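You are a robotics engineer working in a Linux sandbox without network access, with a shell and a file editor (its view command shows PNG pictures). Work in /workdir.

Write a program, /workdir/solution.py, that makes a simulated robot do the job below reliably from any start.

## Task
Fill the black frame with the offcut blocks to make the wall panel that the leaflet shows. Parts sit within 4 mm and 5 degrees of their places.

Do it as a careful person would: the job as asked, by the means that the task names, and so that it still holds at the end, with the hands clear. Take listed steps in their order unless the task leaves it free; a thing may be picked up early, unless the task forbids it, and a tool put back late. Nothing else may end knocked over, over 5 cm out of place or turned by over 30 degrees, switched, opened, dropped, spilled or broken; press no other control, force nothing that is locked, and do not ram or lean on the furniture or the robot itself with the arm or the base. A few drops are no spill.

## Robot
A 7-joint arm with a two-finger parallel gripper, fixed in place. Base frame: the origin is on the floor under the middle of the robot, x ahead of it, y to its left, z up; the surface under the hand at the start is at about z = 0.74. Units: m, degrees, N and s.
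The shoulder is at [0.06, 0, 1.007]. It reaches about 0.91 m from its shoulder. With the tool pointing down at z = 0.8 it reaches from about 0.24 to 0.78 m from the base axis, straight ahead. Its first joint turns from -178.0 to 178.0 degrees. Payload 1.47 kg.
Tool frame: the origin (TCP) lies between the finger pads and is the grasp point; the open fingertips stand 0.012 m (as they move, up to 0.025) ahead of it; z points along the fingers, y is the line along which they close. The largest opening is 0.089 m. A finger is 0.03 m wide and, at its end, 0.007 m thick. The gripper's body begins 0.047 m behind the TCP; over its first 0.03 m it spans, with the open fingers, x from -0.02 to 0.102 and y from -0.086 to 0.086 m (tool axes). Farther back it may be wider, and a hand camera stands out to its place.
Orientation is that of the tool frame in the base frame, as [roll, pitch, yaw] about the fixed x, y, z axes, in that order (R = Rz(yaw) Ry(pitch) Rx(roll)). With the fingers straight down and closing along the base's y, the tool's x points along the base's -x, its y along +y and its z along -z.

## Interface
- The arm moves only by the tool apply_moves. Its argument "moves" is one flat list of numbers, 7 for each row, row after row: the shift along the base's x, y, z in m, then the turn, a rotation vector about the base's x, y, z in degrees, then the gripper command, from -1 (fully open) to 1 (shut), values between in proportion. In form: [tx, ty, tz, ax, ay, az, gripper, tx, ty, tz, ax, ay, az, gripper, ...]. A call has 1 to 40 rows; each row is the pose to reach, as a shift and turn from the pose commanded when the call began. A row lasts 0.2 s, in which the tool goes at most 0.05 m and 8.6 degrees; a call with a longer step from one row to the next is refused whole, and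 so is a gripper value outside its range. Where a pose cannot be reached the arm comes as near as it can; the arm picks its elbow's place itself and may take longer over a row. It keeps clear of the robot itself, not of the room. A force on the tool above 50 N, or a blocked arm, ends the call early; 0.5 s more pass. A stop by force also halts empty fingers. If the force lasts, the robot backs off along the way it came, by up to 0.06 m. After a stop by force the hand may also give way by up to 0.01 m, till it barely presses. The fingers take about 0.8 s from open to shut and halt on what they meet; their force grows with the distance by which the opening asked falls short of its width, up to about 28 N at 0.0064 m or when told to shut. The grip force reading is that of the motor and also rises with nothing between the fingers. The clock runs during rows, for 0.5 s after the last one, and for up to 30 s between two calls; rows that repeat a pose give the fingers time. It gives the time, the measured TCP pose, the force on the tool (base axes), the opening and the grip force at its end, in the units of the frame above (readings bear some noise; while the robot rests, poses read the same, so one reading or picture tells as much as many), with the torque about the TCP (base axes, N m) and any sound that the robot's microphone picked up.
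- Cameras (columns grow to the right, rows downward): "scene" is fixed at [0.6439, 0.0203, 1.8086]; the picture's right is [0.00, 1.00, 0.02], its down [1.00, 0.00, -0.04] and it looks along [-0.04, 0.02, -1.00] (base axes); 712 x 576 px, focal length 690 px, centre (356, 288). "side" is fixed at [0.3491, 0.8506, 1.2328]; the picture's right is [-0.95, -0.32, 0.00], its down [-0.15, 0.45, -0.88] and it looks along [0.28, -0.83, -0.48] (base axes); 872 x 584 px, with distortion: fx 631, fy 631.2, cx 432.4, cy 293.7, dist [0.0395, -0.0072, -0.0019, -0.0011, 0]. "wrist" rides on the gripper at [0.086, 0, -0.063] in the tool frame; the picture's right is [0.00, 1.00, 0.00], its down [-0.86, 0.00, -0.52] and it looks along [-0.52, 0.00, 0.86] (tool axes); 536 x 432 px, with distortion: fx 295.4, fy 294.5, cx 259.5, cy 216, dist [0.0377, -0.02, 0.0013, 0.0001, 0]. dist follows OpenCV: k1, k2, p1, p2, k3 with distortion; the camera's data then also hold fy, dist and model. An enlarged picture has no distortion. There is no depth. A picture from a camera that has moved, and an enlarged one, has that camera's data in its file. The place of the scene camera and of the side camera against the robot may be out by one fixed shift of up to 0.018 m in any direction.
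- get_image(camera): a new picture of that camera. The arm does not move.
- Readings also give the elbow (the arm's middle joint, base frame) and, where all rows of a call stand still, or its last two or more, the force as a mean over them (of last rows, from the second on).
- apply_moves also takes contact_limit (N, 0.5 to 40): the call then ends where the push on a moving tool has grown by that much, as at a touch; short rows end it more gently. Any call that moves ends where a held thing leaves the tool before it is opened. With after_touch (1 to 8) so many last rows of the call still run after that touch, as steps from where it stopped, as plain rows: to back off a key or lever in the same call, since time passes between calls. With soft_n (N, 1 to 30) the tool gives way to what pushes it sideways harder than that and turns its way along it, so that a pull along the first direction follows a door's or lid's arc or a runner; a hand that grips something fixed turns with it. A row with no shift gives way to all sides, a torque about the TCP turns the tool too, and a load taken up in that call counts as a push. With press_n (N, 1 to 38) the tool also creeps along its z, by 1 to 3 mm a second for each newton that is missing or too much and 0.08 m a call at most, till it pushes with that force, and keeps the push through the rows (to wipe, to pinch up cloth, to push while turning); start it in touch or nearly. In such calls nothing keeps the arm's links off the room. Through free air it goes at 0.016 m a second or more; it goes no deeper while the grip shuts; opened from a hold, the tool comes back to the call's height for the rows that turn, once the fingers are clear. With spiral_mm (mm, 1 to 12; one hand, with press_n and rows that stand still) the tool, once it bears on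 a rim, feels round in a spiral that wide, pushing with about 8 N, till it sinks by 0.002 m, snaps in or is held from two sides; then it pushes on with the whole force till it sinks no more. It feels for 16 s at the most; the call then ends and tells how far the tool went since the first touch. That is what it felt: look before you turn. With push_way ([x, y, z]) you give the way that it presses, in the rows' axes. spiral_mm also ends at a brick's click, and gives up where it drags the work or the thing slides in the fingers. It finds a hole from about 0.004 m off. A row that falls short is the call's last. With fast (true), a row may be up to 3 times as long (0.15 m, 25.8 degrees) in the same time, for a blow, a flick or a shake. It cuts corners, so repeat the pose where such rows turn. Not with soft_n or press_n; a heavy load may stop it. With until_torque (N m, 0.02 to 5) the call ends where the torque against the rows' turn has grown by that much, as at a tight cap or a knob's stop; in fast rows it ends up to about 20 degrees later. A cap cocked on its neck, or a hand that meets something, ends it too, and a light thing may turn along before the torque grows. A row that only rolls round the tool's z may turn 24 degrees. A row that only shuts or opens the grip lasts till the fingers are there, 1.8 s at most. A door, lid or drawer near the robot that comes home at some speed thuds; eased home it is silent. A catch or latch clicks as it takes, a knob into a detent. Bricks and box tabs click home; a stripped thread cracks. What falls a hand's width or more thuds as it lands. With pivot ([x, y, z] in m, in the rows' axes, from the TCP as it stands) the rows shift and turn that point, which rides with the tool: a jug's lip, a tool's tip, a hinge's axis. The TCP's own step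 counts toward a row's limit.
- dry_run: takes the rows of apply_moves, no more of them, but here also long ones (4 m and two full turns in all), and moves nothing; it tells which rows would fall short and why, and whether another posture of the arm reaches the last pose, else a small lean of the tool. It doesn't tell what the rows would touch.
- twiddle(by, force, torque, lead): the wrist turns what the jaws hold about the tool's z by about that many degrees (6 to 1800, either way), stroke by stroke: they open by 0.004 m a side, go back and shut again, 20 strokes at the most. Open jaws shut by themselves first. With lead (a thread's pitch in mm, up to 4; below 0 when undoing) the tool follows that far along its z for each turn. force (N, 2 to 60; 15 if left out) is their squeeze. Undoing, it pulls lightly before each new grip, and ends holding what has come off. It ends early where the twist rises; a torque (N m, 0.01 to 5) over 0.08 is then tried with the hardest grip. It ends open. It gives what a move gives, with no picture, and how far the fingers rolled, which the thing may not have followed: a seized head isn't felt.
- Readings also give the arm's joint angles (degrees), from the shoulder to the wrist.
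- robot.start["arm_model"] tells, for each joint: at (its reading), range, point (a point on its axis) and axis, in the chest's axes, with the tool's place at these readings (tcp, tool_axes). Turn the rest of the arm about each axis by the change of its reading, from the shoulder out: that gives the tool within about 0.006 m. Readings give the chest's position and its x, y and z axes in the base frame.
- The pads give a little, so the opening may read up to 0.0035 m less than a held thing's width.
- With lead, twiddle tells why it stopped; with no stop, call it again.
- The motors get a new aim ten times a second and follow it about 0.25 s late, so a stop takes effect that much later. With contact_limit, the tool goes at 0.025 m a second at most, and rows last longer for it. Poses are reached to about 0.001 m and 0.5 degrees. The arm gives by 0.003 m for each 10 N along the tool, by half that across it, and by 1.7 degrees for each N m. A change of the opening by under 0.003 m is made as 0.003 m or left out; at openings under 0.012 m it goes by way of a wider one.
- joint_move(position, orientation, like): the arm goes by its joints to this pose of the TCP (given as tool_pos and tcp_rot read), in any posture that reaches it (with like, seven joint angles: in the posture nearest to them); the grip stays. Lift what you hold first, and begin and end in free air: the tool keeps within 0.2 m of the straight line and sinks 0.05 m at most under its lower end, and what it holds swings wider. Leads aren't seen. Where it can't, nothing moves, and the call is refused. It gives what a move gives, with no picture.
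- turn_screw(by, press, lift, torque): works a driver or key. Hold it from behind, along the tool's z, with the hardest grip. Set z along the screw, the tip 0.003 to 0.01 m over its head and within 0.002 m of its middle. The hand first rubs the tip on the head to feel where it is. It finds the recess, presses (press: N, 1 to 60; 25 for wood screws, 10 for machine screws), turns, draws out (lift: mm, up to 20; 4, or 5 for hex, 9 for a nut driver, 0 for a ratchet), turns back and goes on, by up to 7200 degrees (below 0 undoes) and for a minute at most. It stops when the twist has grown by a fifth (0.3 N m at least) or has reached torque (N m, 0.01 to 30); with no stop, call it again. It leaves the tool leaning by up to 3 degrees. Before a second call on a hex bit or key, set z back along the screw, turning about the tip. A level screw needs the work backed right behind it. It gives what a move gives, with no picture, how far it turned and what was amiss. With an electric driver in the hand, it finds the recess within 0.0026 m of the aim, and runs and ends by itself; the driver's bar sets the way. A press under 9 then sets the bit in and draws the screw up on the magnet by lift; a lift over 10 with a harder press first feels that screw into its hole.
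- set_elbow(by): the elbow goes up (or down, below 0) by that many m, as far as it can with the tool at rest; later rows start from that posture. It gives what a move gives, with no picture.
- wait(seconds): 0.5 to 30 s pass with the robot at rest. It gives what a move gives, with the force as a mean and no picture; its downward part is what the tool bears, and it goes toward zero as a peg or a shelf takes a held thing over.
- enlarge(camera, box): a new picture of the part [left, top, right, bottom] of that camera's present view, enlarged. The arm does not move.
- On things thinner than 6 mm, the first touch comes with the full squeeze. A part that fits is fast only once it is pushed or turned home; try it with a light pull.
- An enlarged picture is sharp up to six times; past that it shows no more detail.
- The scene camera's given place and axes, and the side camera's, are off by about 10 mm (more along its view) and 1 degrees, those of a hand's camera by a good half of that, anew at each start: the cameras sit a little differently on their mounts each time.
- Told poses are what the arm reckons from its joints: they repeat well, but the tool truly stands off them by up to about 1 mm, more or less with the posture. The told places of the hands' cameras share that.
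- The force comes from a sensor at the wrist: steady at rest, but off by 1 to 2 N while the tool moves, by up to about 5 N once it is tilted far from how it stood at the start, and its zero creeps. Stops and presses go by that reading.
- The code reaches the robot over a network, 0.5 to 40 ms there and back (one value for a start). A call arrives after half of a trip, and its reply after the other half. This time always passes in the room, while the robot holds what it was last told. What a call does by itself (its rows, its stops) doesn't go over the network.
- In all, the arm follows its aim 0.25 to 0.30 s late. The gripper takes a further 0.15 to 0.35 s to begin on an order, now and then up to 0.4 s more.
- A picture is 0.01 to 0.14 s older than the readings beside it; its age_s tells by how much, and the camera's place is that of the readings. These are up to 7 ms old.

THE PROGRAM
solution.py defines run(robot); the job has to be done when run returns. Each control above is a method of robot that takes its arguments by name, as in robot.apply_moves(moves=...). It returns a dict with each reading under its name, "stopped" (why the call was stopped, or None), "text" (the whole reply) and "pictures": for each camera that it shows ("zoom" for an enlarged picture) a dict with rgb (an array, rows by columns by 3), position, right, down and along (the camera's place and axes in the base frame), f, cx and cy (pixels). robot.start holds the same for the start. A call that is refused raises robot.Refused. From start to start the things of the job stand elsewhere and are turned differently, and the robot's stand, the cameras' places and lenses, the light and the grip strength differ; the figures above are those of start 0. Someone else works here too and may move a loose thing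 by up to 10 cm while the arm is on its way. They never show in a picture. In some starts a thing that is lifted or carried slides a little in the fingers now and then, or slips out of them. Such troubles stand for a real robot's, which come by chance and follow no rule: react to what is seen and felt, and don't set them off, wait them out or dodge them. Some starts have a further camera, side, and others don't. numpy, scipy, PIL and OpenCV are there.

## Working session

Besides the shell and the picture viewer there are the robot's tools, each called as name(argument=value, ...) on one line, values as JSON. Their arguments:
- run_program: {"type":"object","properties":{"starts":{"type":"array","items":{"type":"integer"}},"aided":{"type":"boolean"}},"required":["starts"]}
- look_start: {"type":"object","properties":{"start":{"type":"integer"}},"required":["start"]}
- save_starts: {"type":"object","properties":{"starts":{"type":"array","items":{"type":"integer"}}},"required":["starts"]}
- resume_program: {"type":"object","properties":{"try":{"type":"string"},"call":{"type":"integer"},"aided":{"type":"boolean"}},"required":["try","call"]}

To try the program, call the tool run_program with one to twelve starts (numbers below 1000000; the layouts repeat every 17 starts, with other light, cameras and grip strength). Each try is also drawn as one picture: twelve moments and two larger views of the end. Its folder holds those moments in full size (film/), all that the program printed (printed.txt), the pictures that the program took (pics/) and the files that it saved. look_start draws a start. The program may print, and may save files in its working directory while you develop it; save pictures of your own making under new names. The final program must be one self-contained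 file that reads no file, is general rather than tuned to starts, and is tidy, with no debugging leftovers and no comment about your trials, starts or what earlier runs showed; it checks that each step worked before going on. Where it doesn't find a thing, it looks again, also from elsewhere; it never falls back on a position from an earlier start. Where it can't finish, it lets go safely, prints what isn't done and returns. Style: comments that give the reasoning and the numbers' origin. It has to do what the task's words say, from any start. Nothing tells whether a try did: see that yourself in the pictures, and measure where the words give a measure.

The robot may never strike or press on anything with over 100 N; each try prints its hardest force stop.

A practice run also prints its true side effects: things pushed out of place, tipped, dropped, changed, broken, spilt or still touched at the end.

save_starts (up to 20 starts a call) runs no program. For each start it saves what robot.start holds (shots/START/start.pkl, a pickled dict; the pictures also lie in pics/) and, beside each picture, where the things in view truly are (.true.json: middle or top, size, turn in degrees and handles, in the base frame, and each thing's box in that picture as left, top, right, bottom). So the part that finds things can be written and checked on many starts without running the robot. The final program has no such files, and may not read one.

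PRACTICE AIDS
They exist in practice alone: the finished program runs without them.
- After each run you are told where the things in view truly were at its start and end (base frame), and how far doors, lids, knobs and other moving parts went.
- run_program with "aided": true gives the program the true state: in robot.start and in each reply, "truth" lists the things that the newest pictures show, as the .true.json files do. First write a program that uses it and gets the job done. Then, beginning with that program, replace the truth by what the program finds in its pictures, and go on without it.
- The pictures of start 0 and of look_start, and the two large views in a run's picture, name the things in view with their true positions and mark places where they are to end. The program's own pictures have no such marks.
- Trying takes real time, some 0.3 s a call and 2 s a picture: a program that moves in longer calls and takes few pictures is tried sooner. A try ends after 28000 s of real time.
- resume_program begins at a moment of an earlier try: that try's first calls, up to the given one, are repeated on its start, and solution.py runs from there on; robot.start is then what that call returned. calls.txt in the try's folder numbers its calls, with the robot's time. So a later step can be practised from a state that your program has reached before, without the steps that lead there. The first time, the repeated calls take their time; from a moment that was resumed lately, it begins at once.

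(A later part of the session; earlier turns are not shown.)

```bash
cd /workdir; cut -c1-250 runs/004_start0/printed.txt | grep -v ^pic | head -24; python3 -c "
import pickle,cv2,numpy as np
S=pickle.load(open('runs/004_start0/shots.pkl','rb'))
ims=[list(s[3].values())[0]['rgb'][:,:,::-1] for s in S]
print([i.shape for i in ims])
w=[cv2.resize(ims[i],(536,432)) for i in [0,2,3,4,5,6,7,8,9]]
cv2.imwrite('pics/a.png',np.vstack([np.hstack(w[k:k+3]) for k in (0,3,6)]))
w=[cv2.resize(ims[i],(536,432)) for i in [10,11,14,16,17,18]]
cv2.imwrite('pics/b.png',np.vstack([np.hstack(w[k:k+3]) for k in (0,3)]))
"
```

```text
time: 3.8
tool_pos: [0.4501, -0.0002, 1.0198]
tcp_rot: [179.8, 0.0, -0.2]
force: [0.1, -0.1, -0.2]
torque: [0.02, 0.01, 0.0]
width: 0.0888
finger_force: 0.1
joint angles: [-0.6, -16.9, 0.7, 125.6, 0.0, 71.4, 0.2]
elbow: [0.0249, 0.001, 1.3031]
chest position: [-0.0002, -0.0, 1.0071]
chest axes: [[1.0, 0.0, 0.0], [0.0, 1.0, 0.0], [0.0, 0.0, 1.0]] 1.360529899597168
go [ 0.55 -0.1   0.98] [180.   0.  90.] 0.98s []
time: 6.7 | tool_pos: [0.55, -0.1003, 0.9805] | tcp_rot: [-179.7, -0.2, 90.1] | force: [0.3, -0.5, -0.2] | torque: [0.07, 0.05, 0.0] | width: 0.0888 | finger_force: 0.1 | joint angles: [-1.7, 5.6, -10.3, 108.0, 1.3, 66.8, -102.6] | elbow: [0.14, -0.0
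go [0.673 0.13  0.88 ] [180.   0.  90.] 0.89s []
time: 9.5 | tool_pos: [0.6725, 0.1298, 0.8804] | tcp_rot: [-180.0, 0.3, 90.1] | force: [0.5, -0.2, -0.4] | torque: [0.02, 0.08, 0.01] | width: 0.0888 | finger_force: 0.0 | joint angles: [12.6, 35.0, -0.8, 82.5, 0.2, 62.5, -78.1] | elbow: [0.266, 0.04
go [0.6  0.13 0.83] [180.   0.  90.] 0.64s []
time: 11.5 | tool_pos: [0.6004, 0.1311, 0.8296] | tcp_rot: [180.0, -0.2, 90.1] | force: [0.1, 0.0, 0.0] | torque: [0.01, 0.02, 0.01] | width: 0.0888 | finger_force: 0.0 | joint angles: [15.7, 25.6, -2.3, 106.5, 1.6, 47.8, -77.6] | elbow: [0.2279, 0.0
go [0.6  0.03 0.9 ] [180.   0.   0.] 1.12s []
time: 14.5 | tool_pos: [0.6, 0.0299, 0.9001] | tcp_rot: [-179.8, 0.1, -0.1] | force: [0.2, 0.0, -0.1] | torque: [-0.01, 0.03, 0.01] | width: 0.0888 | finger_force: 0.0 | joint angles: [19.4, 18.1, -18.1, 106.1, 6.8, 57.0, -1.5] | elbow: [0.1959, 0.03
go [0.55 0.25 0.9 ] [180.   0.  90.] 0.98s []
time: 17.5 | tool_pos: [0.5501, 0.2497, 0.9002] | tcp_rot: [179.7, 0.2, 90.2] | force: [0.3, 0.0, -0.1] | torque: [0.01, 0.05, -0.01] | width: 0.0888 | finger_force: 0.0 | joint angles: [25.4, 18.7, 1.9, 104.2, -1.1, 57.0, -62.4] | elbow: [0.1891, 0.
go [0.55 0.25 0.9 ] [180.   0.  90.] 0.27s []
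time: 18.2 | tool_pos: [0.55, 0.2499, 0.9] | tcp_rot: [179.7, -0.3, 89.6] | force: [0.2, -0.3, -0.1] | torque: [0.04, 0.03, 0.0] | width: 0.0888 | finger_force: 0.0 | joint angles: [25.2, 18.6, 1.9, 104.5, -0.6, 56.6, -62.3] | elbow: [0.1891, 0.063, 
go [0.55 0.25 0.9 ] [180.   0.  90.] 0.43s []
[(432, 536, 3), (434, 536, 3), (434, 536, 3), (576, 712, 3), (432, 536, 3), (434, 536, 3), (432, 536, 3), (434, 536, 3), (432, 536, 3), (434, 536, 3), (432, 536, 3), (583, 872, 3), (432, 536, 3), (583, 872, 3), (432, 536, 3), (583, 872, 3), (432, 536, 3), (583, 872, 3), (583, 872, 3)]
```

View /workdir/pics/a.png

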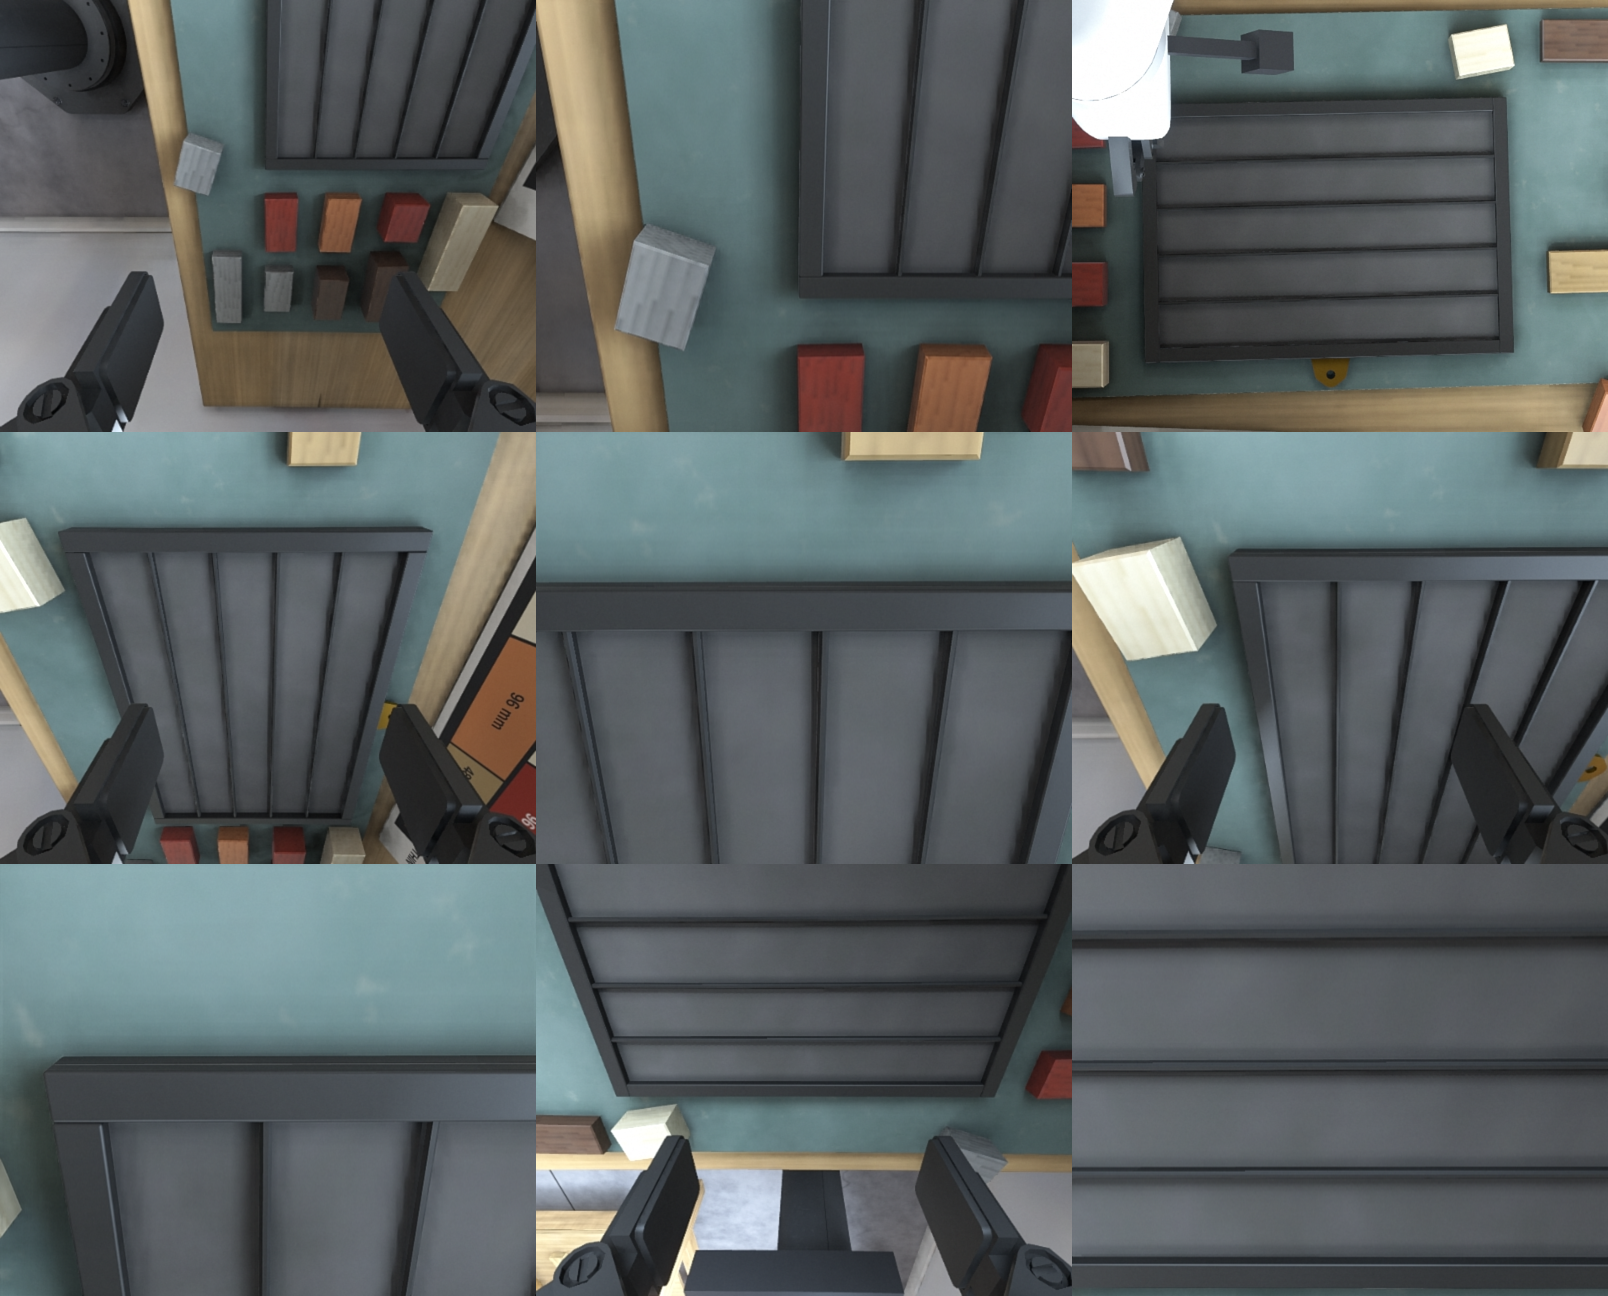

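View /workdir/pics/b.png

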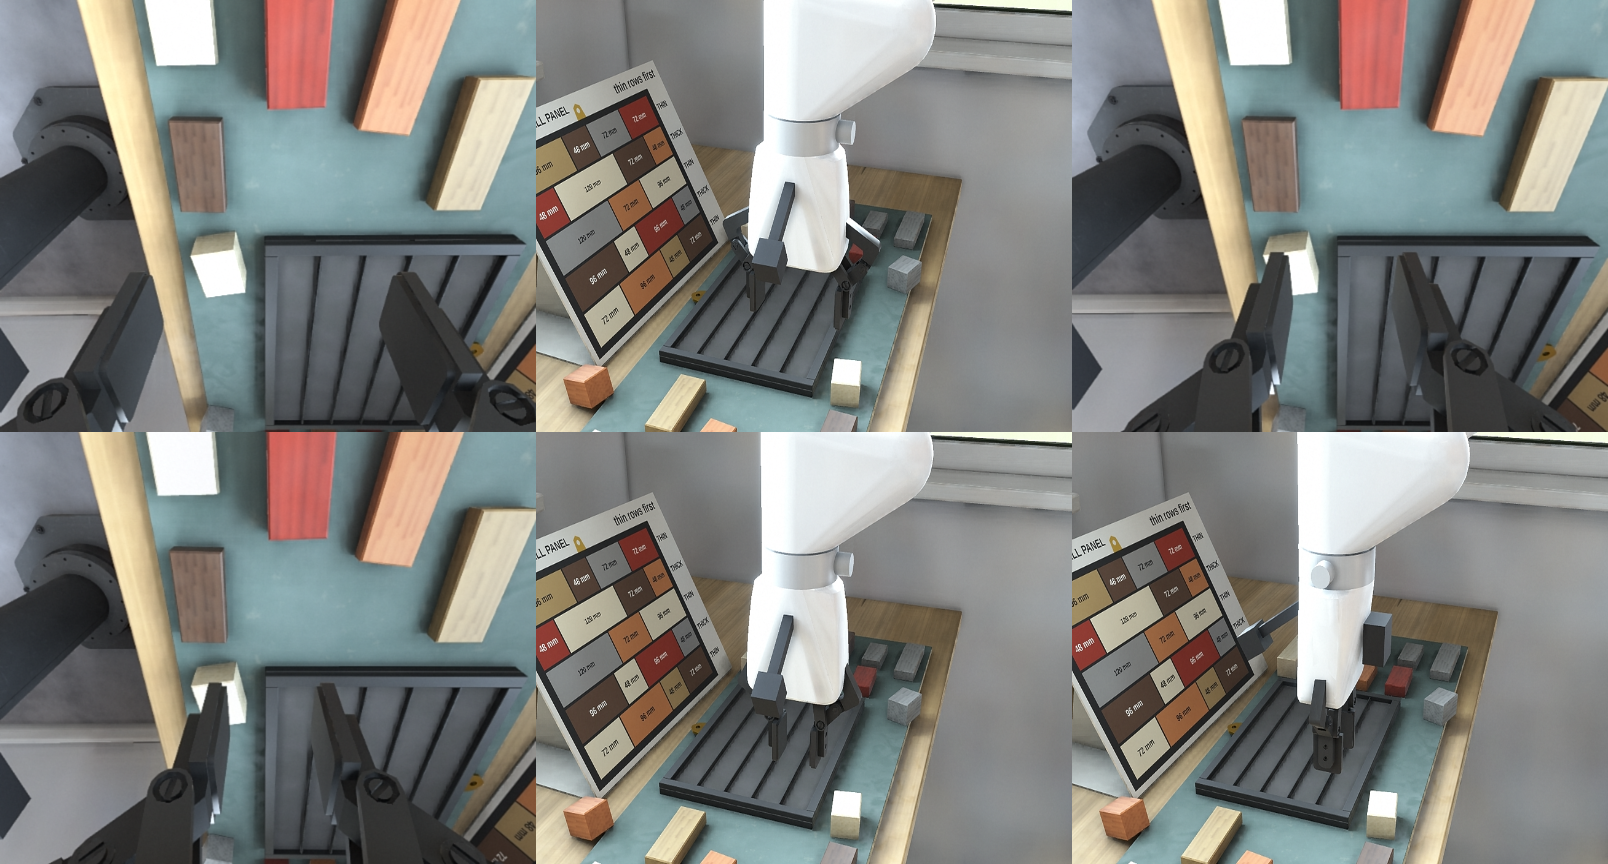

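```bash
cd /workdir; cat > solution.py <<'E'
import numpy as np, time, pickle
from scipy.spatial.transform import Rotation as Rot
def run(robot):
    st={'r':robot.start,'g':-1}
    def pose():
        r=st['r']; return np.array(r['tool_pos']),Rot.from_euler('xyz',r['tcp_rot'],degrees=True)
    def go(p,R,g=None,step=0.04,hold=0,**k):
        if g is not None: st['g']=g
        p0,R0=st['c']; d=np.array(p)-p0; rv=(R*R0.inv()).as_rotvec(degrees=True)
        n=int(max(1,np.ceil(np.linalg.norm(d)/step),np.ceil(np.linalg.norm(rv)/8)))
        rows=[]
        for i in list(range(1,n+1))+[n]*hold: rows+=list(d*i/n)+list(rv*i/n)+[st['g']]
        r=robot.apply_moves(moves=[float(x) for x in rows],**k); st['r']=r
        st['c']=(np.array(p),R)
        pm,Rm=pose()
        print('go',np.round(p,4),'err',((pm-p)*1000).round(1),(Rm*R.inv()).as_rotvec(degrees=True).round(1),'F',r['force'],'w',r['width'],'t',r['time'],r['stopped'], [k for k in r if k not in robot.start])
        if r['stopped']: st['c']=(pm,R); print(pm)
        return r
    def down(yaw,pitch=0): return Rot.from_euler('z',yaw,degrees=True)*Rot.from_euler('y',pitch,degrees=True)*Rot.from_euler('x',180,degrees=True)
    shots=[]
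    def pic(cam='wrist',box=None):
        r=robot.get_image(camera=cam) if box is None else robot.enlarge(camera=cam,box=box)
        shots.append((cam,box,st['r'].copy(),{c:dict(p) for c,p in r['pictures'].items()}))
    def G(w): return 1-2*w/0.089
    st['r']=robot.joint_move(position=[0.45,0,1.02],orientation=[180,0,0],like=[0,-10,0,115,0,70,0])
    st['c']=(np.array([0.45,0,1.02]),down(0))
    for p,yaw,pitch in [([.6,.03,.98],0,-20),([.62,.1,.95],90,-15),([.6,.16,.83],90,0),([.72,.14,.83],90,0),([.66,.03,.85],45,0),([.60,0.13,.84],0,0),([.60,-0.08,.84],0,0),([.62,-.1,.83],-90,0),([.72,-.09,.83],-90,0),([.65,-.04,.95],-90,-15)]:
        go(p,down(yaw,pitch),hold=1); pic(); pic(box=[134,20,402,236])
    R=down(-90)
    def touch(x,y,w):
        go([x,y,0.81],R,G(w),hold=4)
        go([x,y,0.74],R,step=0.002,contact_limit=3)
        st['r']=r=robot.wait(seconds=0.5); print('   TOUCH',x,y,w,r['tool_pos'],r['force'],r['width'])
        go([x,y,0.81],R,hold=1)
    touch(0.673,0.03,0.0)      # floor
    touch(0.673,0.03,0.0385)   # ribs
    touch(0.673,0.18,0.0)  # rim
    for w in [0.0,0.036,0.046,0.056,0.07]: touch(0.515,0.03,w) if w<0.05 else touch(0.673,0.18,w)
    pickle.dump(shots,open('shots.pkl','wb'))
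E
```

```text
(no output)
```

run_program(starts=[0])

```text
start 0: the program ran to its end; ended at 87 s after 63 calls; force stops 0; side effects: none; picture: runs/005_start0/film.png
truly, at the start (base frame, m): black panel frame middle [0.673, 0.03, 0.76], turned -90.0 degrees; long thin oak block middle [0.702, 0.268, 0.76], turned -90.0 degrees; short thin walnut block middle [0.627, 0.455, 0.761], turned 135.0 degrees; medium thin grey block middle [0.568, -0.302, 0.76], turned -91.0 degrees; medium thin red block middle [0.568, -0.196, 0.761], turned -89.0 degrees; short thick red block middle [0.702, -0.184, 0.767], turned -91.0 degrees; longest thick maple block middle [0.769, -0.22, 0.768], turned -91.0 degrees; medium thick walnut block middle [0.635, -0.302, 0.767], turned -91.0 degrees; short thick cherry block middle [0.827, 0.272, 0.762], turned -18.0 degrees; longest thin grey block middle [0.501, -0.302, 0.76], turned -92.0 degrees; medium thin cherry block middle [0.635, -0.196, 0.761], turned -91.0 degrees; long thin maple block middle [0.761, 0.391, 0.76], turned 82.0 degrees; long thick walnut block middle [0.702, -0.29, 0.768], turned -88.0 degrees; short thick maple block middle [0.51, 0.166, 0.767], turned -80.0 degrees; long thick red block middle [0.568, 0.35, 0.767], turned -89.0 degrees; short thick grey block middle [0.482, -0.121, 0.768], turned 70.0 degrees
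truly, at the end (base frame, m): black panel frame middle [0.673, 0.03, 0.76], turned -90.0 degrees; long thin oak block middle [0.702, 0.268, 0.76], turned -90.0 degrees; short thin walnut block middle [0.627, 0.455, 0.761], turned 135.0 degrees; medium thin grey block middle [0.568, -0.302, 0.76], turned -91.0 degrees; medium thin red block middle [0.568, -0.196, 0.761], turned -89.0 degrees; short thick red block middle [0.702, -0.184, 0.767], turned -91.0 degrees; longest thick maple block middle [0.769, -0.22, 0.768], turned -91.0 degrees; medium thick walnut block middle [0.635, -0.302, 0.767], turned -91.0 degrees; short thick cherry block middle [0.827, 0.272, 0.762], turned -18.0 degrees; longest thin grey block middle [0.501, -0.302, 0.76], turned -92.0 degrees; medium thin cherry block middle [0.635, -0.196, 0.761], turned -91.0 degrees; long thin maple block middle [0.761, 0.391, 0.76], turned 82.0 degrees; long thick walnut block middle [0.702, -0.29, 0.768], turned -88.0 degrees; short thick maple block middle [0.51, 0.166, 0.767], turned -81.0 degrees; long thick red block middle [0.568, 0.35, 0.767], turned -89.0 degrees; short thick grey block middle [0.482, -0.121, 0.768], turned 70.0 degrees
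ow's line, as far along as the tool got ["joints allow a turn about the tool's z of", 'stopped in row 20']
[0.5145 0.0303 0.7758]
   TOUCH 0.515 0.03 0.036 [0.5146, 0.0303, 0.7759] [0.2, -0.4, -0.1] 0.0361
go [0.515 0.03  0.81 ] err [ 0.1 -0.8 -0.1] [ 0.  -0.1  0. ] F [0.2, -0.4, -0.4] w 0.0361 t 63.8 None ["joints allow a turn about the tool's z of"]
go [0.515 0.03  0.81 ] err [ 0.1 -0.8 -0.1] [ 0.  -0.1  0. ] F [0.2, -0.4, -0.4] w 0.0459 t 65.8 None ['mean force', "joints allow a turn about the tool's z of"]
go [0.515 0.03  0.74 ] err [ 0.6 -0.6 42.6] [ 0.  -0.1  0. ] F [0.0, -0.3, -0.2] w 0.0459 t 69.6 stopped in row 16: the force on the tool changed by as much as was asked; the commanded pose now lies on the row's line, as far along as the tool got ["joints allow a turn about the tool's z of", 'stopped in row 16']
[0.5156 0.0294 0.7826]
   TOUCH 0.515 0.03 0.046 [0.5158, 0.0293, 0.7826] [0.0, -0.4, -0.1] 0.0459
go [0.515 0.03  0.81 ] err [-0.1  0.   0. ] [ 0.  -0.1  0. ] F [0.4, -0.3, -0.4] w 0.0459 t 71.5 None ["joints allow a turn about the tool's z of"]
go [0.673 0.18  0.81 ] err [-0.7  0.5  0. ] [ 0.  -0.1  0. ] F [-0.2, 0.0, -0.4] w 0.056 t 74.1 None ['mean force', "joints allow a turn about the tool's z of"]
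go [0.673 0.18  0.74 ] err [-0.3  0.8 48.7] [0. 0. 0.] F [-0.5, 0.2, 0.9] w 0.056 t 77.3 stopped in row 14: the force on the tool changed by as much as was asked; the commanded pose now lies on the row's line, as far along as the tool got ["joints allow a turn about the tool's z of", 'stopped in row 14']
[0.6727 0.1808 0.7887]
   TOUCH 0.673 0.18 0.056 [0.6727, 0.1808, 0.7888] [-0.4, 0.1, 0.5] 0.056
go [0.673 0.18  0.81 ] err [ 0.3 -0.2  0.7] [ 0.  -0.2  0. ] F [0.1, 0.0, -0.1] w 0.056 t 79.3 None ["joints allow a turn about the tool's z of"]
go [0.673 0.18  0.81 ] err [ 0.2 -0.1 -0.2] [ 0.  -0.2  0. ] F [0.2, -0.3, -0.4] w 0.07 t 81.2 None ['mean force', "joints allow a turn about the tool's z of"]
go [0.673 0.18  0.74 ] err [-0.1 -0.5 45.6] [ 0.  -0.1  0. ] F [-0.2, -0.2, 0.5] w 0.07 t 84.8 stopped in row 15: the force on the tool changed by as much as was asked; the commanded pose now lies on the row's line, as far along as the tool got ["joints allow a turn about the tool's z of", 'stopped in row 15']
[0.6729 0.1795 0.7856]
   TOUCH 0.673 0.18 0.07 [0.673, 0.1795, 0.7857] [-0.4, -0.2, 0.3] 0.07
go [0.673 0.18  0.81 ] err [-0.2  0.1  0.1] [ 0.  -0.2  0. ] F [-0.1, 0.1, -0.3] w 0.07 t 86.8 None ["joints allow a turn about the tool's z of"]
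```

```bash
cd /workdir; sed 's/\["joints.*//; s/\[.mean force.*//; s/: the force on the tool.*//' runs/005_start0/printed.txt | head -36; grep TOUCH runs/005_start0/printed.txt
```

```text
go [0.6  0.03 0.98] err [ 0.1  0.8 -0.2] [-0.1  0.3 -0.1] F [-0.1, -0.5, -0.5] w 0.0888 t 5.3 None 
go [0.62 0.1  0.95] err [ 0.1 -0.2 -0.5] [0.3 0.  0. ] F [0.2, 0.2, -0.4] w 0.0888 t 8.5 None 
go [0.6  0.16 0.83] err [-0.3 -0.1 -0.2] [ 0.2 -0.1 -0.1] F [-0.1, -0.1, -0.3] w 0.0888 t 10.1 None 
go [0.72 0.14 0.83] err [-0.4 -0.5 -0.5] [ 0.2 -0.1 -0.1] F [0.0, -0.3, -0.1] w 0.0888 t 11.7 None 
go [0.66 0.03 0.85] err [-0.4  0.  -0.3] [-0.1 -0.2  0.1] F [0.5, -0.2, -0.2] w 0.0888 t 13.7 None 
go [0.6  0.13 0.84] err [0.2 0.  0.2] [-0.2 -0.1 -0. ] F [-0.1, -0.4, -0.3] w 0.0888 t 15.6 None 
go [ 0.6  -0.08  0.84] err [-0.7  0.  -0.5] [-0.1  0.   0. ] F [0.1, -0.3, -0.3] w 0.0888 t 17.8 None 
go [ 0.62 -0.1   0.83] err [ 0.3  0.2 -0.5] [ 0.   0.1 -0.1] F [0.0, 0.0, -0.1] w 0.0888 t 20.9 None 
go [ 0.72 -0.09  0.83] err [-0.1 -0.2 -1.2] [-0.   0.2 -0. ] F [-0.1, -0.3, -0.3] w 0.0888 t 22.3 None 
go [ 0.65 -0.04  0.95] err [0.  0.1 0.2] [0.1 0.  0.1] F [-0.1, -0.2, -0.1] w 0.0888 t 23.9 None 
go [0.673 0.03  0.81 ] err [-0.1  0.  -0.5] [-0.1 -0.2  0. ] F [-0.2, -0.1, -0.6] w 0.0 t 26.1 None 
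go [0.673 0.03  0.74 ] err [ 0.2  0.1 49.5] [-0.1 -0.2  0. ] F [0.2, -0.1, 0.6] w 0.0 t 29.2 stopped in row 13
[0.6732 0.0301 0.7895]
   TOUCH 0.673 0.03 0.0 [0.6732, 0.0301, 0.7895] [0.3, -0.1, 0.4] 0.0
go [0.673 0.03  0.81 ] err [-0.3  0.5  0.2] [-0.1 -0.2  0. ] F [0.0, -0.4, -0.2] w 0.0 t 31.1 None 
go [0.673 0.03  0.81 ] err [-0.3  0.4  0.2] [-0.1 -0.2  0. ] F [0.0, -0.5, -0.2] w 0.0389 t 33.5 None 
go [0.673 0.03  0.74 ] err [-0.6 -0.1 44.3] [-0.1 -0.1  0. ] F [-0.2, -0.1, 0.4] w 0.0389 t 37.2 stopped in row 16
[0.6724 0.0299 0.7843]
   TOUCH 0.673 0.03 0.0385 [0.6724, 0.0299, 0.7843] [-0.4, -0.1, -0.1] 0.0389
go [0.673 0.03  0.81 ] err [ 0.7 -0.2 -0.2] [-0.1 -0.2  0. ] F [0.1, -0.1, 0.0] w 0.0389 t 39.1 None 
go [0.673 0.18  0.81 ] err [ 0.4 -0.2 -0.1] [-0.1 -0.2  0. ] F [0.1, -0.4, 0.2] w 0.0 t 41.3 None 
go [0.673 0.18  0.74 ] err [ 0.7 -0.2 51.3] [-0.1 -0.2  0. ] F [0.3, -0.3, 0.0] w 0.0 t 44.3 stopped in row 12
[0.6737 0.1798 0.7913]
   TOUCH 0.673 0.18 0.0 [0.6736, 0.1798, 0.7913] [0.0, -0.3, 0.7] 0.0
go [0.673 0.18  0.81 ] err [-0.2  0.2  0.1] [ 0.  -0.1  0. ] F [-0.1, -0.2, -0.5] w 0.0 t 46.2 None 
go [0.515 0.03  0.81 ] err [-0.5  0.8 -0.8] [0.  0.  0.1] F [0.2, -0.1, -0.1] w 0.0 t 48.8 None 
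go [0.515 0.03  0.74 ] err [-0.1  0.1 35.4] [0. 0. 0.] F [-0.1, 0.0, 0.5] w 0.0 t 53.3 stopped in row 20
[0.5149 0.0301 0.7754]
   TOUCH 0.515 0.03 0.0 [0.515, 0.0301, 0.7754] [0.1, -0.2, 0.1] 0.0
go [0.515 0.03  0.81 ] err [-0.4 -0.5  0.3] [ 0.  -0.1  0. ] F [0.4, -0.2, -0.4] w 0.0 t 55.2 None 
go [0.515 0.03  0.81 ] err [-0.5 -0.4  0.3] [ 0.  -0.1  0. ] F [0.5, -0.3, -0.4] w 0.0361 t 57.4 None 
go [0.515 0.03  0.74 ] err [-0.5  0.3 35.8] [0. 0. 0.] F [0.0, -0.3, 0.2] w 0.0361 t 61.9 stopped in row 20
[0.5145 0.0303 0.7758]
   TOUCH 0.515 0.03 0.036 [0.5146, 0.0303, 0.7759] [0.2, -0.4, -0.1] 0.0361
go [0.515 0.03  0.81 ] err [ 0.1 -0.8 -0.1] [ 0.  -0.1  0. ] F [0.2, -0.4, -0.4] w 0.0361 t 63.8 None 
go [0.515 0.03  0.81 ] err [ 0.1 -0.8 -0.1] [ 0.  -0.1  0. ] F [0.2, -0.4, -0.4] w 0.0459 t 65.8 None 
   TOUCH 0.673 0.03 0.0 [0.6732, 0.0301, 0.7895] [0.3, -0.1, 0.4] 0.0
   TOUCH 0.673 0.03 0.0385 [0.6724, 0.0299, 0.7843] [-0.4, -0.1, -0.1] 0.0389
   TOUCH 0.673 0.18 0.0 [0.6736, 0.1798, 0.7913] [0.0, -0.3, 0.7] 0.0
   TOUCH 0.515 0.03 0.0 [0.515, 0.0301, 0.7754] [0.1, -0.2, 0.1] 0.0
   TOUCH 0.515 0.03 0.036 [0.5146, 0.0303, 0.7759] [0.2, -0.4, -0.1] 0.0361
   TOUCH 0.515 0.03 0.046 [0.5158, 0.0293, 0.7826] [0.0, -0.4, -0.1] 0.0459
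   TOUCH 0.673 0.18 0.056 [0.6727, 0.1808, 0.7888] [-0.4, 0.1, 0.5] 0.056
   TOUCH 0.673 0.18 0.07 [0.673, 0.1795, 0.7857] [-0.4, -0.2, 0.3] 0.07
```

```bash
cd /workdir
python3 -c "
import pickle,cv2,numpy as np
S=pickle.load(open('runs/005_start0/shots.pkl','rb'))
ims=[list(s[3].values())[0]['rgb'][:,:,::-1] for s in S]
w=[cv2.resize(ims[i],(536,432)) for i in [7,9,10,11,13,17]]
m=np.vstack([np.hstack(w[k:k+3]) for k in (0,3)])
cv2.imwrite('pics/a.png',(255*(m/255.)**0.6).astype(np.uint8))
"
```

```text
(no output)
```

View /workdir/pics/a.png

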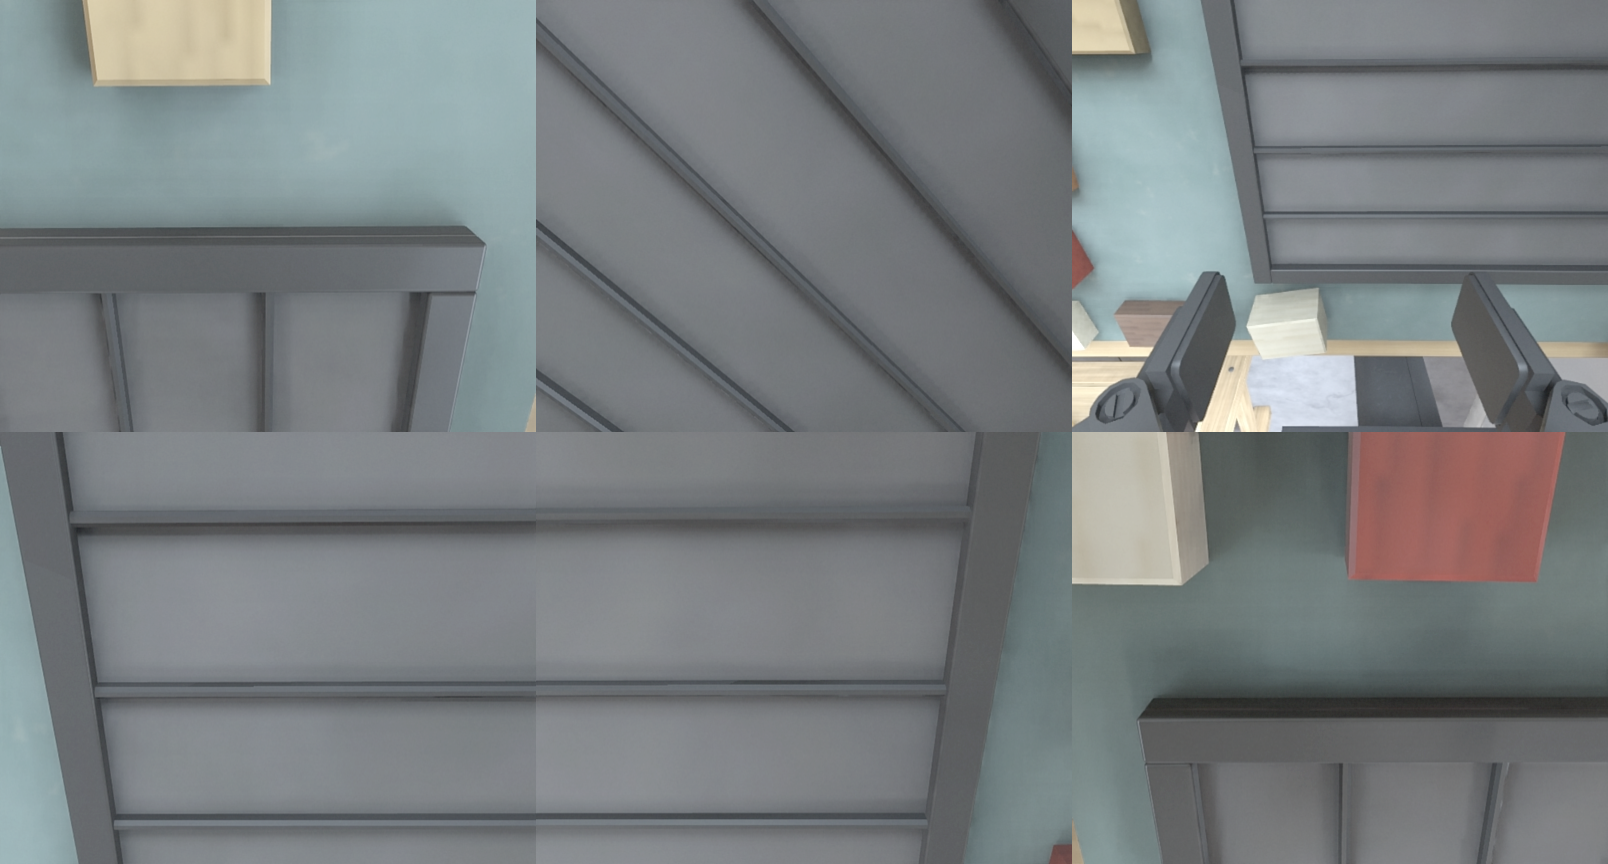

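```bash
cd /workdir; python3 - <<'E'
s=open('solution.py').read()
i=s.index("    for p,yaw,pitch in"); 
s=s[:i]+'''    R=down(-90)
    def touch(x,y,w):
        go([x,y,0.80],R,G(w),hold=2)
        go([x,y,0.76],R,step=0.002,contact_limit=3)
        st['r']=r=robot.wait(seconds=0.5); print('   TOUCH',x,y,w,r['tool_pos'],r['force'],r['width'])
        go([x,y,0.80],R,hold=1)
    go([.6,.03,.85],R)
    for x in np.arange(0.545,0.705,0.005): touch(round(x,3),0.03,0.0)
    for w in (0.02,0.03,0.036,0.04,0.044): touch(0.673,0.03,w)
    for y in np.arange(0.145,0.175,0.003): touch(0.673,round(y,3),0.0)
'''
s=s.replace("        print('go'","        if 0: print('go'").replace("; print(pm)","")
open('solution.py','w').write(s)
E
```

```text
(no output)
```

run_program(starts=[0])

```text
start 0: the program ran to its end; ended at 265 s after 190 calls; force stops 0; side effects: none; picture: runs/006_start0/film.png
truly, at the start (base frame, m): black panel frame middle [0.673, 0.03, 0.76], turned -90.0 degrees; long thin oak block middle [0.702, 0.268, 0.76], turned -90.0 degrees; short thin walnut block middle [0.627, 0.455, 0.761], turned 135.0 degrees; medium thin grey block middle [0.568, -0.302, 0.76], turned -91.0 degrees; medium thin red block middle [0.568, -0.196, 0.761], turned -89.0 degrees; short thick red block middle [0.702, -0.184, 0.767], turned -91.0 degrees; longest thick maple block middle [0.769, -0.22, 0.768], turned -91.0 degrees; medium thick walnut block middle [0.635, -0.302, 0.767], turned -91.0 degrees; short thick cherry block middle [0.827, 0.272, 0.762], turned -18.0 degrees; longest thin grey block middle [0.501, -0.302, 0.76], turned -92.0 degrees; medium thin cherry block middle [0.635, -0.196, 0.761], turned -91.0 degrees; long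 thin maple block middle [0.761, 0.391, 0.76], turned 82.0 degrees; long thick walnut block middle [0.702, -0.29, 0.768], turned -88.0 degrees; short thick maple block middle [0.51, 0.166, 0.767], turned -80.0 degrees; long thick red block middle [0.568, 0.35, 0.767], turned -89.0 degrees; short thick grey block middle [0.482, -0.121, 0.768], turned 70.0 degrees
truly, at the end (base frame, m): black panel frame middle [0.696, 0.013, 0.76], turned -90.0 degrees; long thin oak block middle [0.702, 0.268, 0.76], turned -90.0 degrees; short thin walnut block middle [0.627, 0.455, 0.761], turned 135.0 degrees; medium thin grey block middle [0.568, -0.302, 0.76], turned -91.0 degrees; medium thin red block middle [0.568, -0.196, 0.761], turned -89.0 degrees; short thick red block middle [0.702, -0.184, 0.767], turned -91.0 degrees; longest thick maple block middle [0.769, -0.22, 0.768], turned -91.0 degrees; medium thick walnut block middle [0.635, -0.302, 0.767], turned -91.0 degrees; short thick cherry block middle [0.827, 0.272, 0.762], turned -18.0 degrees; longest thin grey block middle [0.501, -0.302, 0.76], turned -92.0 degrees; medium thin cherry block middle [0.635, -0.196, 0.761], turned -91.0 degrees; long thin maple block middle [0.761, 0.391, 0.76], turned 82.0 degrees; long thick walnut block middle [0.702, -0.29, 0.768], turned -88.0 degrees; short thick maple block middle [0.51, 0.166, 0.767], turned -80.0 degrees; long thick red block middle [0.568, 0.35, 0.767], turned -89.0 degrees; short thick grey block middle [0.482, -0.121, 0.768], turned 70.0 degrees
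] [0.0, -0.1, -0.2] 0.0
   TOUCH 0.605 0.03 0.0 [0.6052, 0.0299, 0.7879] [1.7, -0.3, -0.3] 0.0
   TOUCH 0.61 0.03 0.0 [0.6096, 0.0298, 0.7844] [0.0, -0.3, 0.2] 0.0
   TOUCH 0.615 0.03 0.0 [0.6147, 0.0295, 0.7846] [-0.2, 0.0, -0.3] 0.0
   TOUCH 0.62 0.03 0.0 [0.62, 0.0307, 0.7844] [0.3, -0.2, -0.1] 0.0
   TOUCH 0.625 0.03 0.0 [0.6251, 0.0295, 0.7846] [0.0, -0.2, -0.2] 0.0
   TOUCH 0.63 0.03 0.0 [0.6299, 0.0308, 0.7844] [-0.5, 0.0, 1.0] 0.0
   TOUCH 0.635 0.03 0.0 [0.6344, 0.0295, 0.7899] [0.0, -0.5, 0.2] 0.0
   TOUCH 0.64 0.03 0.0 [0.6396, 0.0295, 0.7899] [0.1, 0.0, -0.1] 0.0
   TOUCH 0.645 0.03 0.0 [0.6451, 0.0308, 0.7874] [1.2, 0.0, -0.3] 0.0
   TOUCH 0.65 0.03 0.0 [0.6494, 0.0294, 0.7844] [0.1, -0.1, -0.1] 0.0
   TOUCH 0.655 0.03 0.0 [0.6557, 0.0304, 0.7845] [0.0, 0.0, -0.2] 0.0
   TOUCH 0.66 0.03 0.0 [0.6597, 0.0294, 0.7844] [-0.2, -0.1, -0.4] 0.0
   TOUCH 0.665 0.03 0.0 [0.6649, 0.0302, 0.7844] [-0.5, 0.0, 0.6] 0.0
   TOUCH 0.67 0.03 0.0 [0.6697, 0.0304, 0.7861] [-0.7, -0.2, -0.1] 0.0
   TOUCH 0.675 0.03 0.0 [0.6753, 0.0298, 0.7898] [0.0, 0.0, 0.0] 0.0
   TOUCH 0.68 0.03 0.0 [0.6794, 0.0299, 0.7899] [0.1, -0.3, 0.4] 0.0
   TOUCH 0.685 0.03 0.0 [0.6847, 0.0303, 0.7872] [0.0, 0.0, -0.4] 0.0
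   TOUCH 0.69 0.03 0.0 [0.6896, 0.0301, 0.7844] [-0.1, 0.2, -0.4] 0.0
   TOUCH 0.695 0.03 0.0 [0.6953, 0.0292, 0.7844] [0.1, -0.2, 0.1] 0.0
   TOUCH 0.7 0.03 0.0 [0.6999, 0.0305, 0.7841] [0.3, -0.2, 0.0] 0.0
   TOUCH 0.673 0.03 0.02 [0.6729, 0.0302, 0.7853] [0.3, -0.4, -0.3] 0.0199
   TOUCH 0.673 0.03 0.03 [0.6728, 0.0296, 0.7849] [-0.3, -0.3, 0.1] 0.03
   TOUCH 0.673 0.03 0.036 [0.6729, 0.0299, 0.7846] [0.2, 0.2, -0.3] 0.0361
   TOUCH 0.673 0.03 0.04 [0.6734, 0.0302, 0.7844] [-0.3, -0.1, 0.0] 0.04
   TOUCH 0.673 0.03 0.044 [0.6726, 0.0303, 0.7836] [-0.2, 0.1, 0.9] 0.044
   TOUCH 0.673 0.145 0.0 [0.6732, 0.1448, 0.7898] [-0.1, -0.2, 0.2] 0.0
   TOUCH 0.673 0.148 0.0 [0.6723, 0.1477, 0.7897] [0.1, -0.4, 0.4] 0.0
   TOUCH 0.673 0.151 0.0 [0.6724, 0.151, 0.7895] [-0.8, 0.2, 0.5] 0.0
   TOUCH 0.673 0.154 0.0 [0.6725, 0.1538, 0.7897] [0.0, -0.3, 0.5] 0.0
   TOUCH 0.673 0.157 0.0 [0.6723, 0.1574, 0.7898] [-0.2, -0.1, 0.4] 0.0
   TOUCH 0.673 0.16 0.0 [0.6728, 0.1598, 0.7898] [0.2, -0.1, 0.3] 0.0
   TOUCH 0.673 0.163 0.0 [0.6724, 0.1626, 0.7912] [0.0, 0.3, 0.1] 0.0
   TOUCH 0.673 0.166 0.0 [0.6728, 0.1668, 0.7913] [0.0, -0.1, -0.1] 0.0
   TOUCH 0.673 0.169 0.0 [0.6733, 0.1684, 0.7913] [0.1, 0.0, 0.4] 0.0
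   TOUCH 0.673 0.172 0.0 [0.6731, 0.1725, 0.7913] [-0.2, -0.1, 0.3] 0.0
```

```bash
cd /workdir; head -13 runs/006_start0/printed.txt; tail -3 runs/006_start0/calls.txt; ls runs/006_start0/film
```

```text
   TOUCH 0.545 0.03 0.0 [0.5448, 0.0301, 0.7914] [0.4, 0.0, -0.2] 0.0
   TOUCH 0.55 0.03 0.0 [0.5505, 0.0302, 0.7914] [0.2, 0.1, 0.1] 0.0
   TOUCH 0.555 0.03 0.0 [0.5547, 0.0302, 0.7915] [0.0, -0.1, -0.4] 0.0
   TOUCH 0.56 0.03 0.0 [0.5602, 0.0301, 0.7915] [0.0, 0.0, 0.2] 0.0
   TOUCH 0.565 0.03 0.0 [0.5649, 0.0302, 0.7915] [0.0, -0.1, -0.1] 0.0
   TOUCH 0.57 0.03 0.0 [0.5699, 0.03, 0.7844] [-0.2, 0.1, 0.0] 0.0
   TOUCH 0.575 0.03 0.0 [0.5747, 0.0298, 0.7846] [0.2, 0.0, 0.7] 0.0
   TOUCH 0.58 0.03 0.0 [0.5803, 0.03, 0.7842] [0.0, 0.2, -0.3] 0.0
   TOUCH 0.585 0.03 0.0 [0.5855, 0.0299, 0.7845] [0.2, -0.1, 0.0] 0.0
   TOUCH 0.59 0.03 0.0 [0.5896, 0.0299, 0.7846] [-0.1, -0.1, 0.6] 0.0
   TOUCH 0.595 0.03 0.0 [0.595, 0.0301, 0.7897] [0.3, -0.4, 0.8] 0.0
   TOUCH 0.6 0.03 0.0 [0.6001, 0.0301, 0.7899] [0.0, -0.1, -0.2] 0.0
   TOUCH 0.605 0.03 0.0 [0.6052, 0.0299, 0.7879] [1.7, -0.3, -0.3] 0.0
188 263.3 s apply_moves
189 264.3 s wait
190 265.2 s apply_moves
00_0s.png
01_17s.png
02_36s.png
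03_59s.png
04_75s.png
05_92s.png
06_110s.png
07_131s.png
08_156s.png
09_199s.png
10_236s.png
11_265s.png
```

View /workdir/runs/006_start0/film.png

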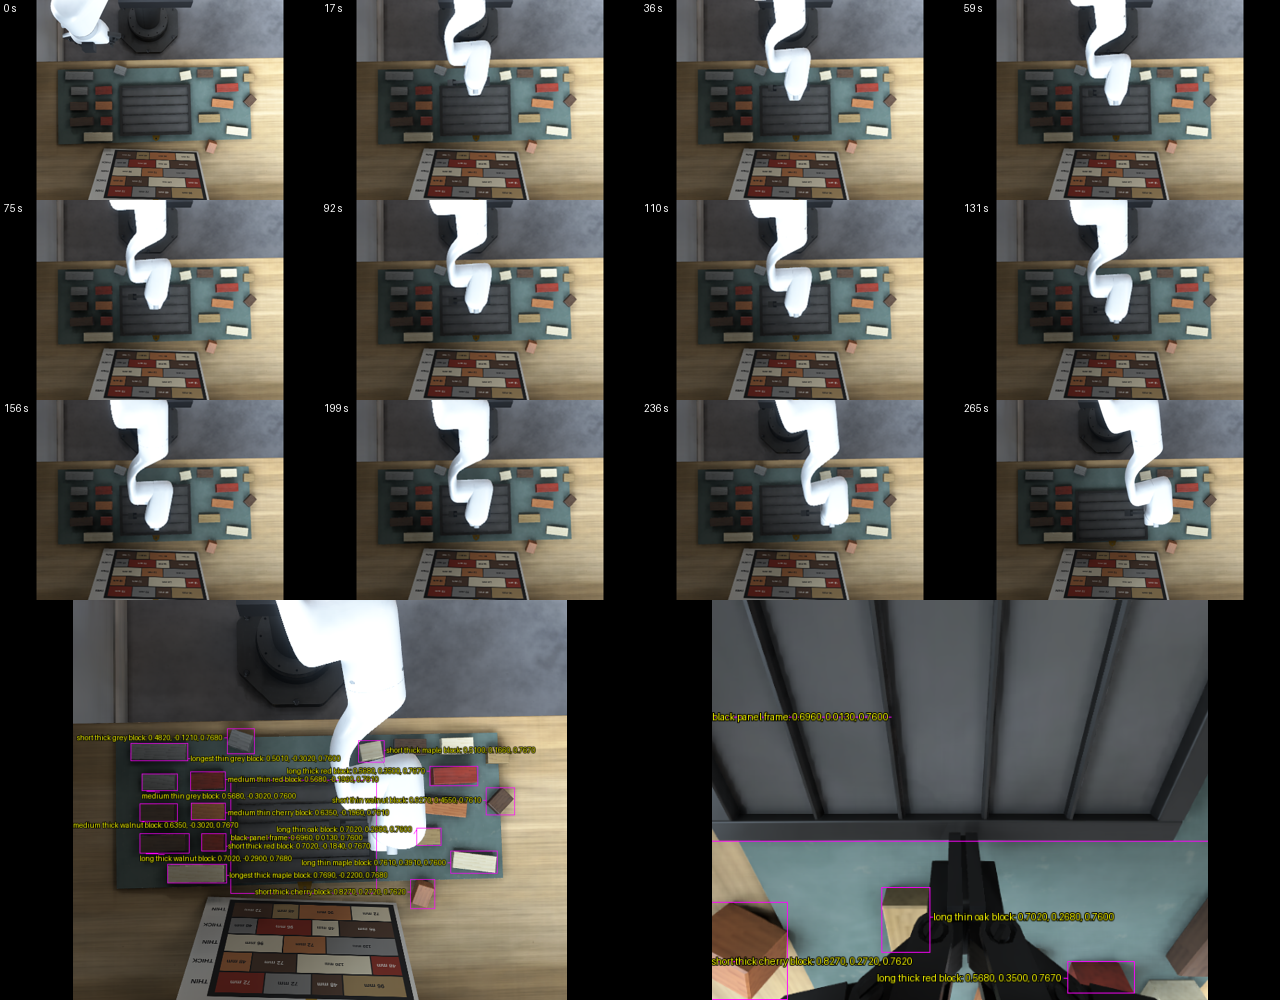

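```bash
cd /workdir
cat > dev/t2.py <<'E'
import pickle,cv2,numpy as np
S=pickle.load(open('runs/005_start0/shots.pkl','rb'))
for i in range(0,20,4):
    a=S[i][3]['wrist']; b=S[i+1][3]['zoom']
    for off in (0,0.5):
        h,w=b['rgb'].shape[:2]
        Ka=np.array([[a['f'],0,a['cx']-off],[0,a['fy'],a['cy']-off],[0,0,1]]);Kb=np.array([[b['f'],0,b['cx']-off],[0,b['f'],b['cy']-off],[0,0,1]])
        m=cv2.initUndistortRectifyMap(Ka,a['dist'],None,Kb,(w,h),cv2.CV_32FC1)
        A=cv2.remap(a['rgb'].astype(np.float32).mean(2),*m,cv2.INTER_CUBIC); B=cv2.GaussianBlur(b['rgb'].astype(np.float32).mean(2),(0,0),1.2)
        W=np.eye(2,3,dtype=np.float32); cc,W=cv2.findTransformECC(A,B,W,cv2.MOTION_AFFINE)
        c=np.array([w/2,h/2,1]); print(i,off,round(cc,4),(W@c-c[:2]).round(2),W[:,:2].ravel().round(4),'gain',(B.mean()/A.mean()).round(3))
E
python3 dev/t2.py
python3 - <<'E'
s=open('solution.py').read()
i=s.index("    R=down(-90)"); 
s=s[:i]+'''    R=down(-90)
    rng=np.random.default_rng(0)
    def err(t): return ((pose()[0]-t)*1000).round(1).tolist()
    for k in range(5):
        t=np.array([.6,.03,.86])+rng.uniform(-.1,.1,3)*[1,1,0]
        go(t,R,hold=1); e=[err(t)]
        for j in range(4):
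            go(st['c'][0]+(t-pose()[0]),R); e.append(err(t))
        print('corr',e); e=[]
        for j in range(5):
            t=t-[0,0,.005]; go(st['c'][0]-[0,0,.005],R); e.append(err(t))
        print('down',e); e=[]
        for j in range(8):
            go(st['c'][0]+[0,.0003,0],R); e.append(err(t))
        print('y+.3',e); e=[]
        for j in range(8):
            go(st['c'][0]+[.0003,0,0],R); e.append(err(t))
        print('x+.3',e)
'''
open('solution.py','w').write(s)
E
```

```text
0 0 0.9866 [0.65 0.52] [ 1.0002  0.0016 -0.0011  0.9997] gain 1.143
0 0.5 0.9884 [0.22 0.03] [ 0.9998  0.0019 -0.0011  0.9997] gain 1.142
4 0 0.996 [2.02 0.35] [ 1.0016e+00 -9.1000e-03  1.0000e-03  1.0033e+00] gain 1.008
4 0.5 0.9964 [ 1.65 -0.12] [ 1.0016 -0.0099  0.0011  1.003 ] gain 1.007
8 0 0.9924 [0.86 0.68] [ 1.0026 -0.0083  0.0015  0.9932] gain 0.889
8 0.5 0.9925 [0.84 0.67] [ 1.0023 -0.0084  0.0016  0.9926] gain 0.889
12 0 0.9884 [2.32 0.21] [ 9.9030e-01 -3.0000e-04  4.0000e-04  1.0015e+00] gain 1.258
12 0.5 0.9922 [ 2.1 -0.3] [ 9.8860e-01 -7.0000e-04  4.0000e-04  1.0015e+00] gain 1.258
16 0 0.9929 [0.43 0.4 ] [ 1.0009 -0.0017  0.      1.0001] gain 1.416
16 0.5 0.9942 [-0.06 -0.1 ] [ 1.0008e+00 -1.6000e-03  1.0000e-04  9.9990e-01] gain 1.415
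```

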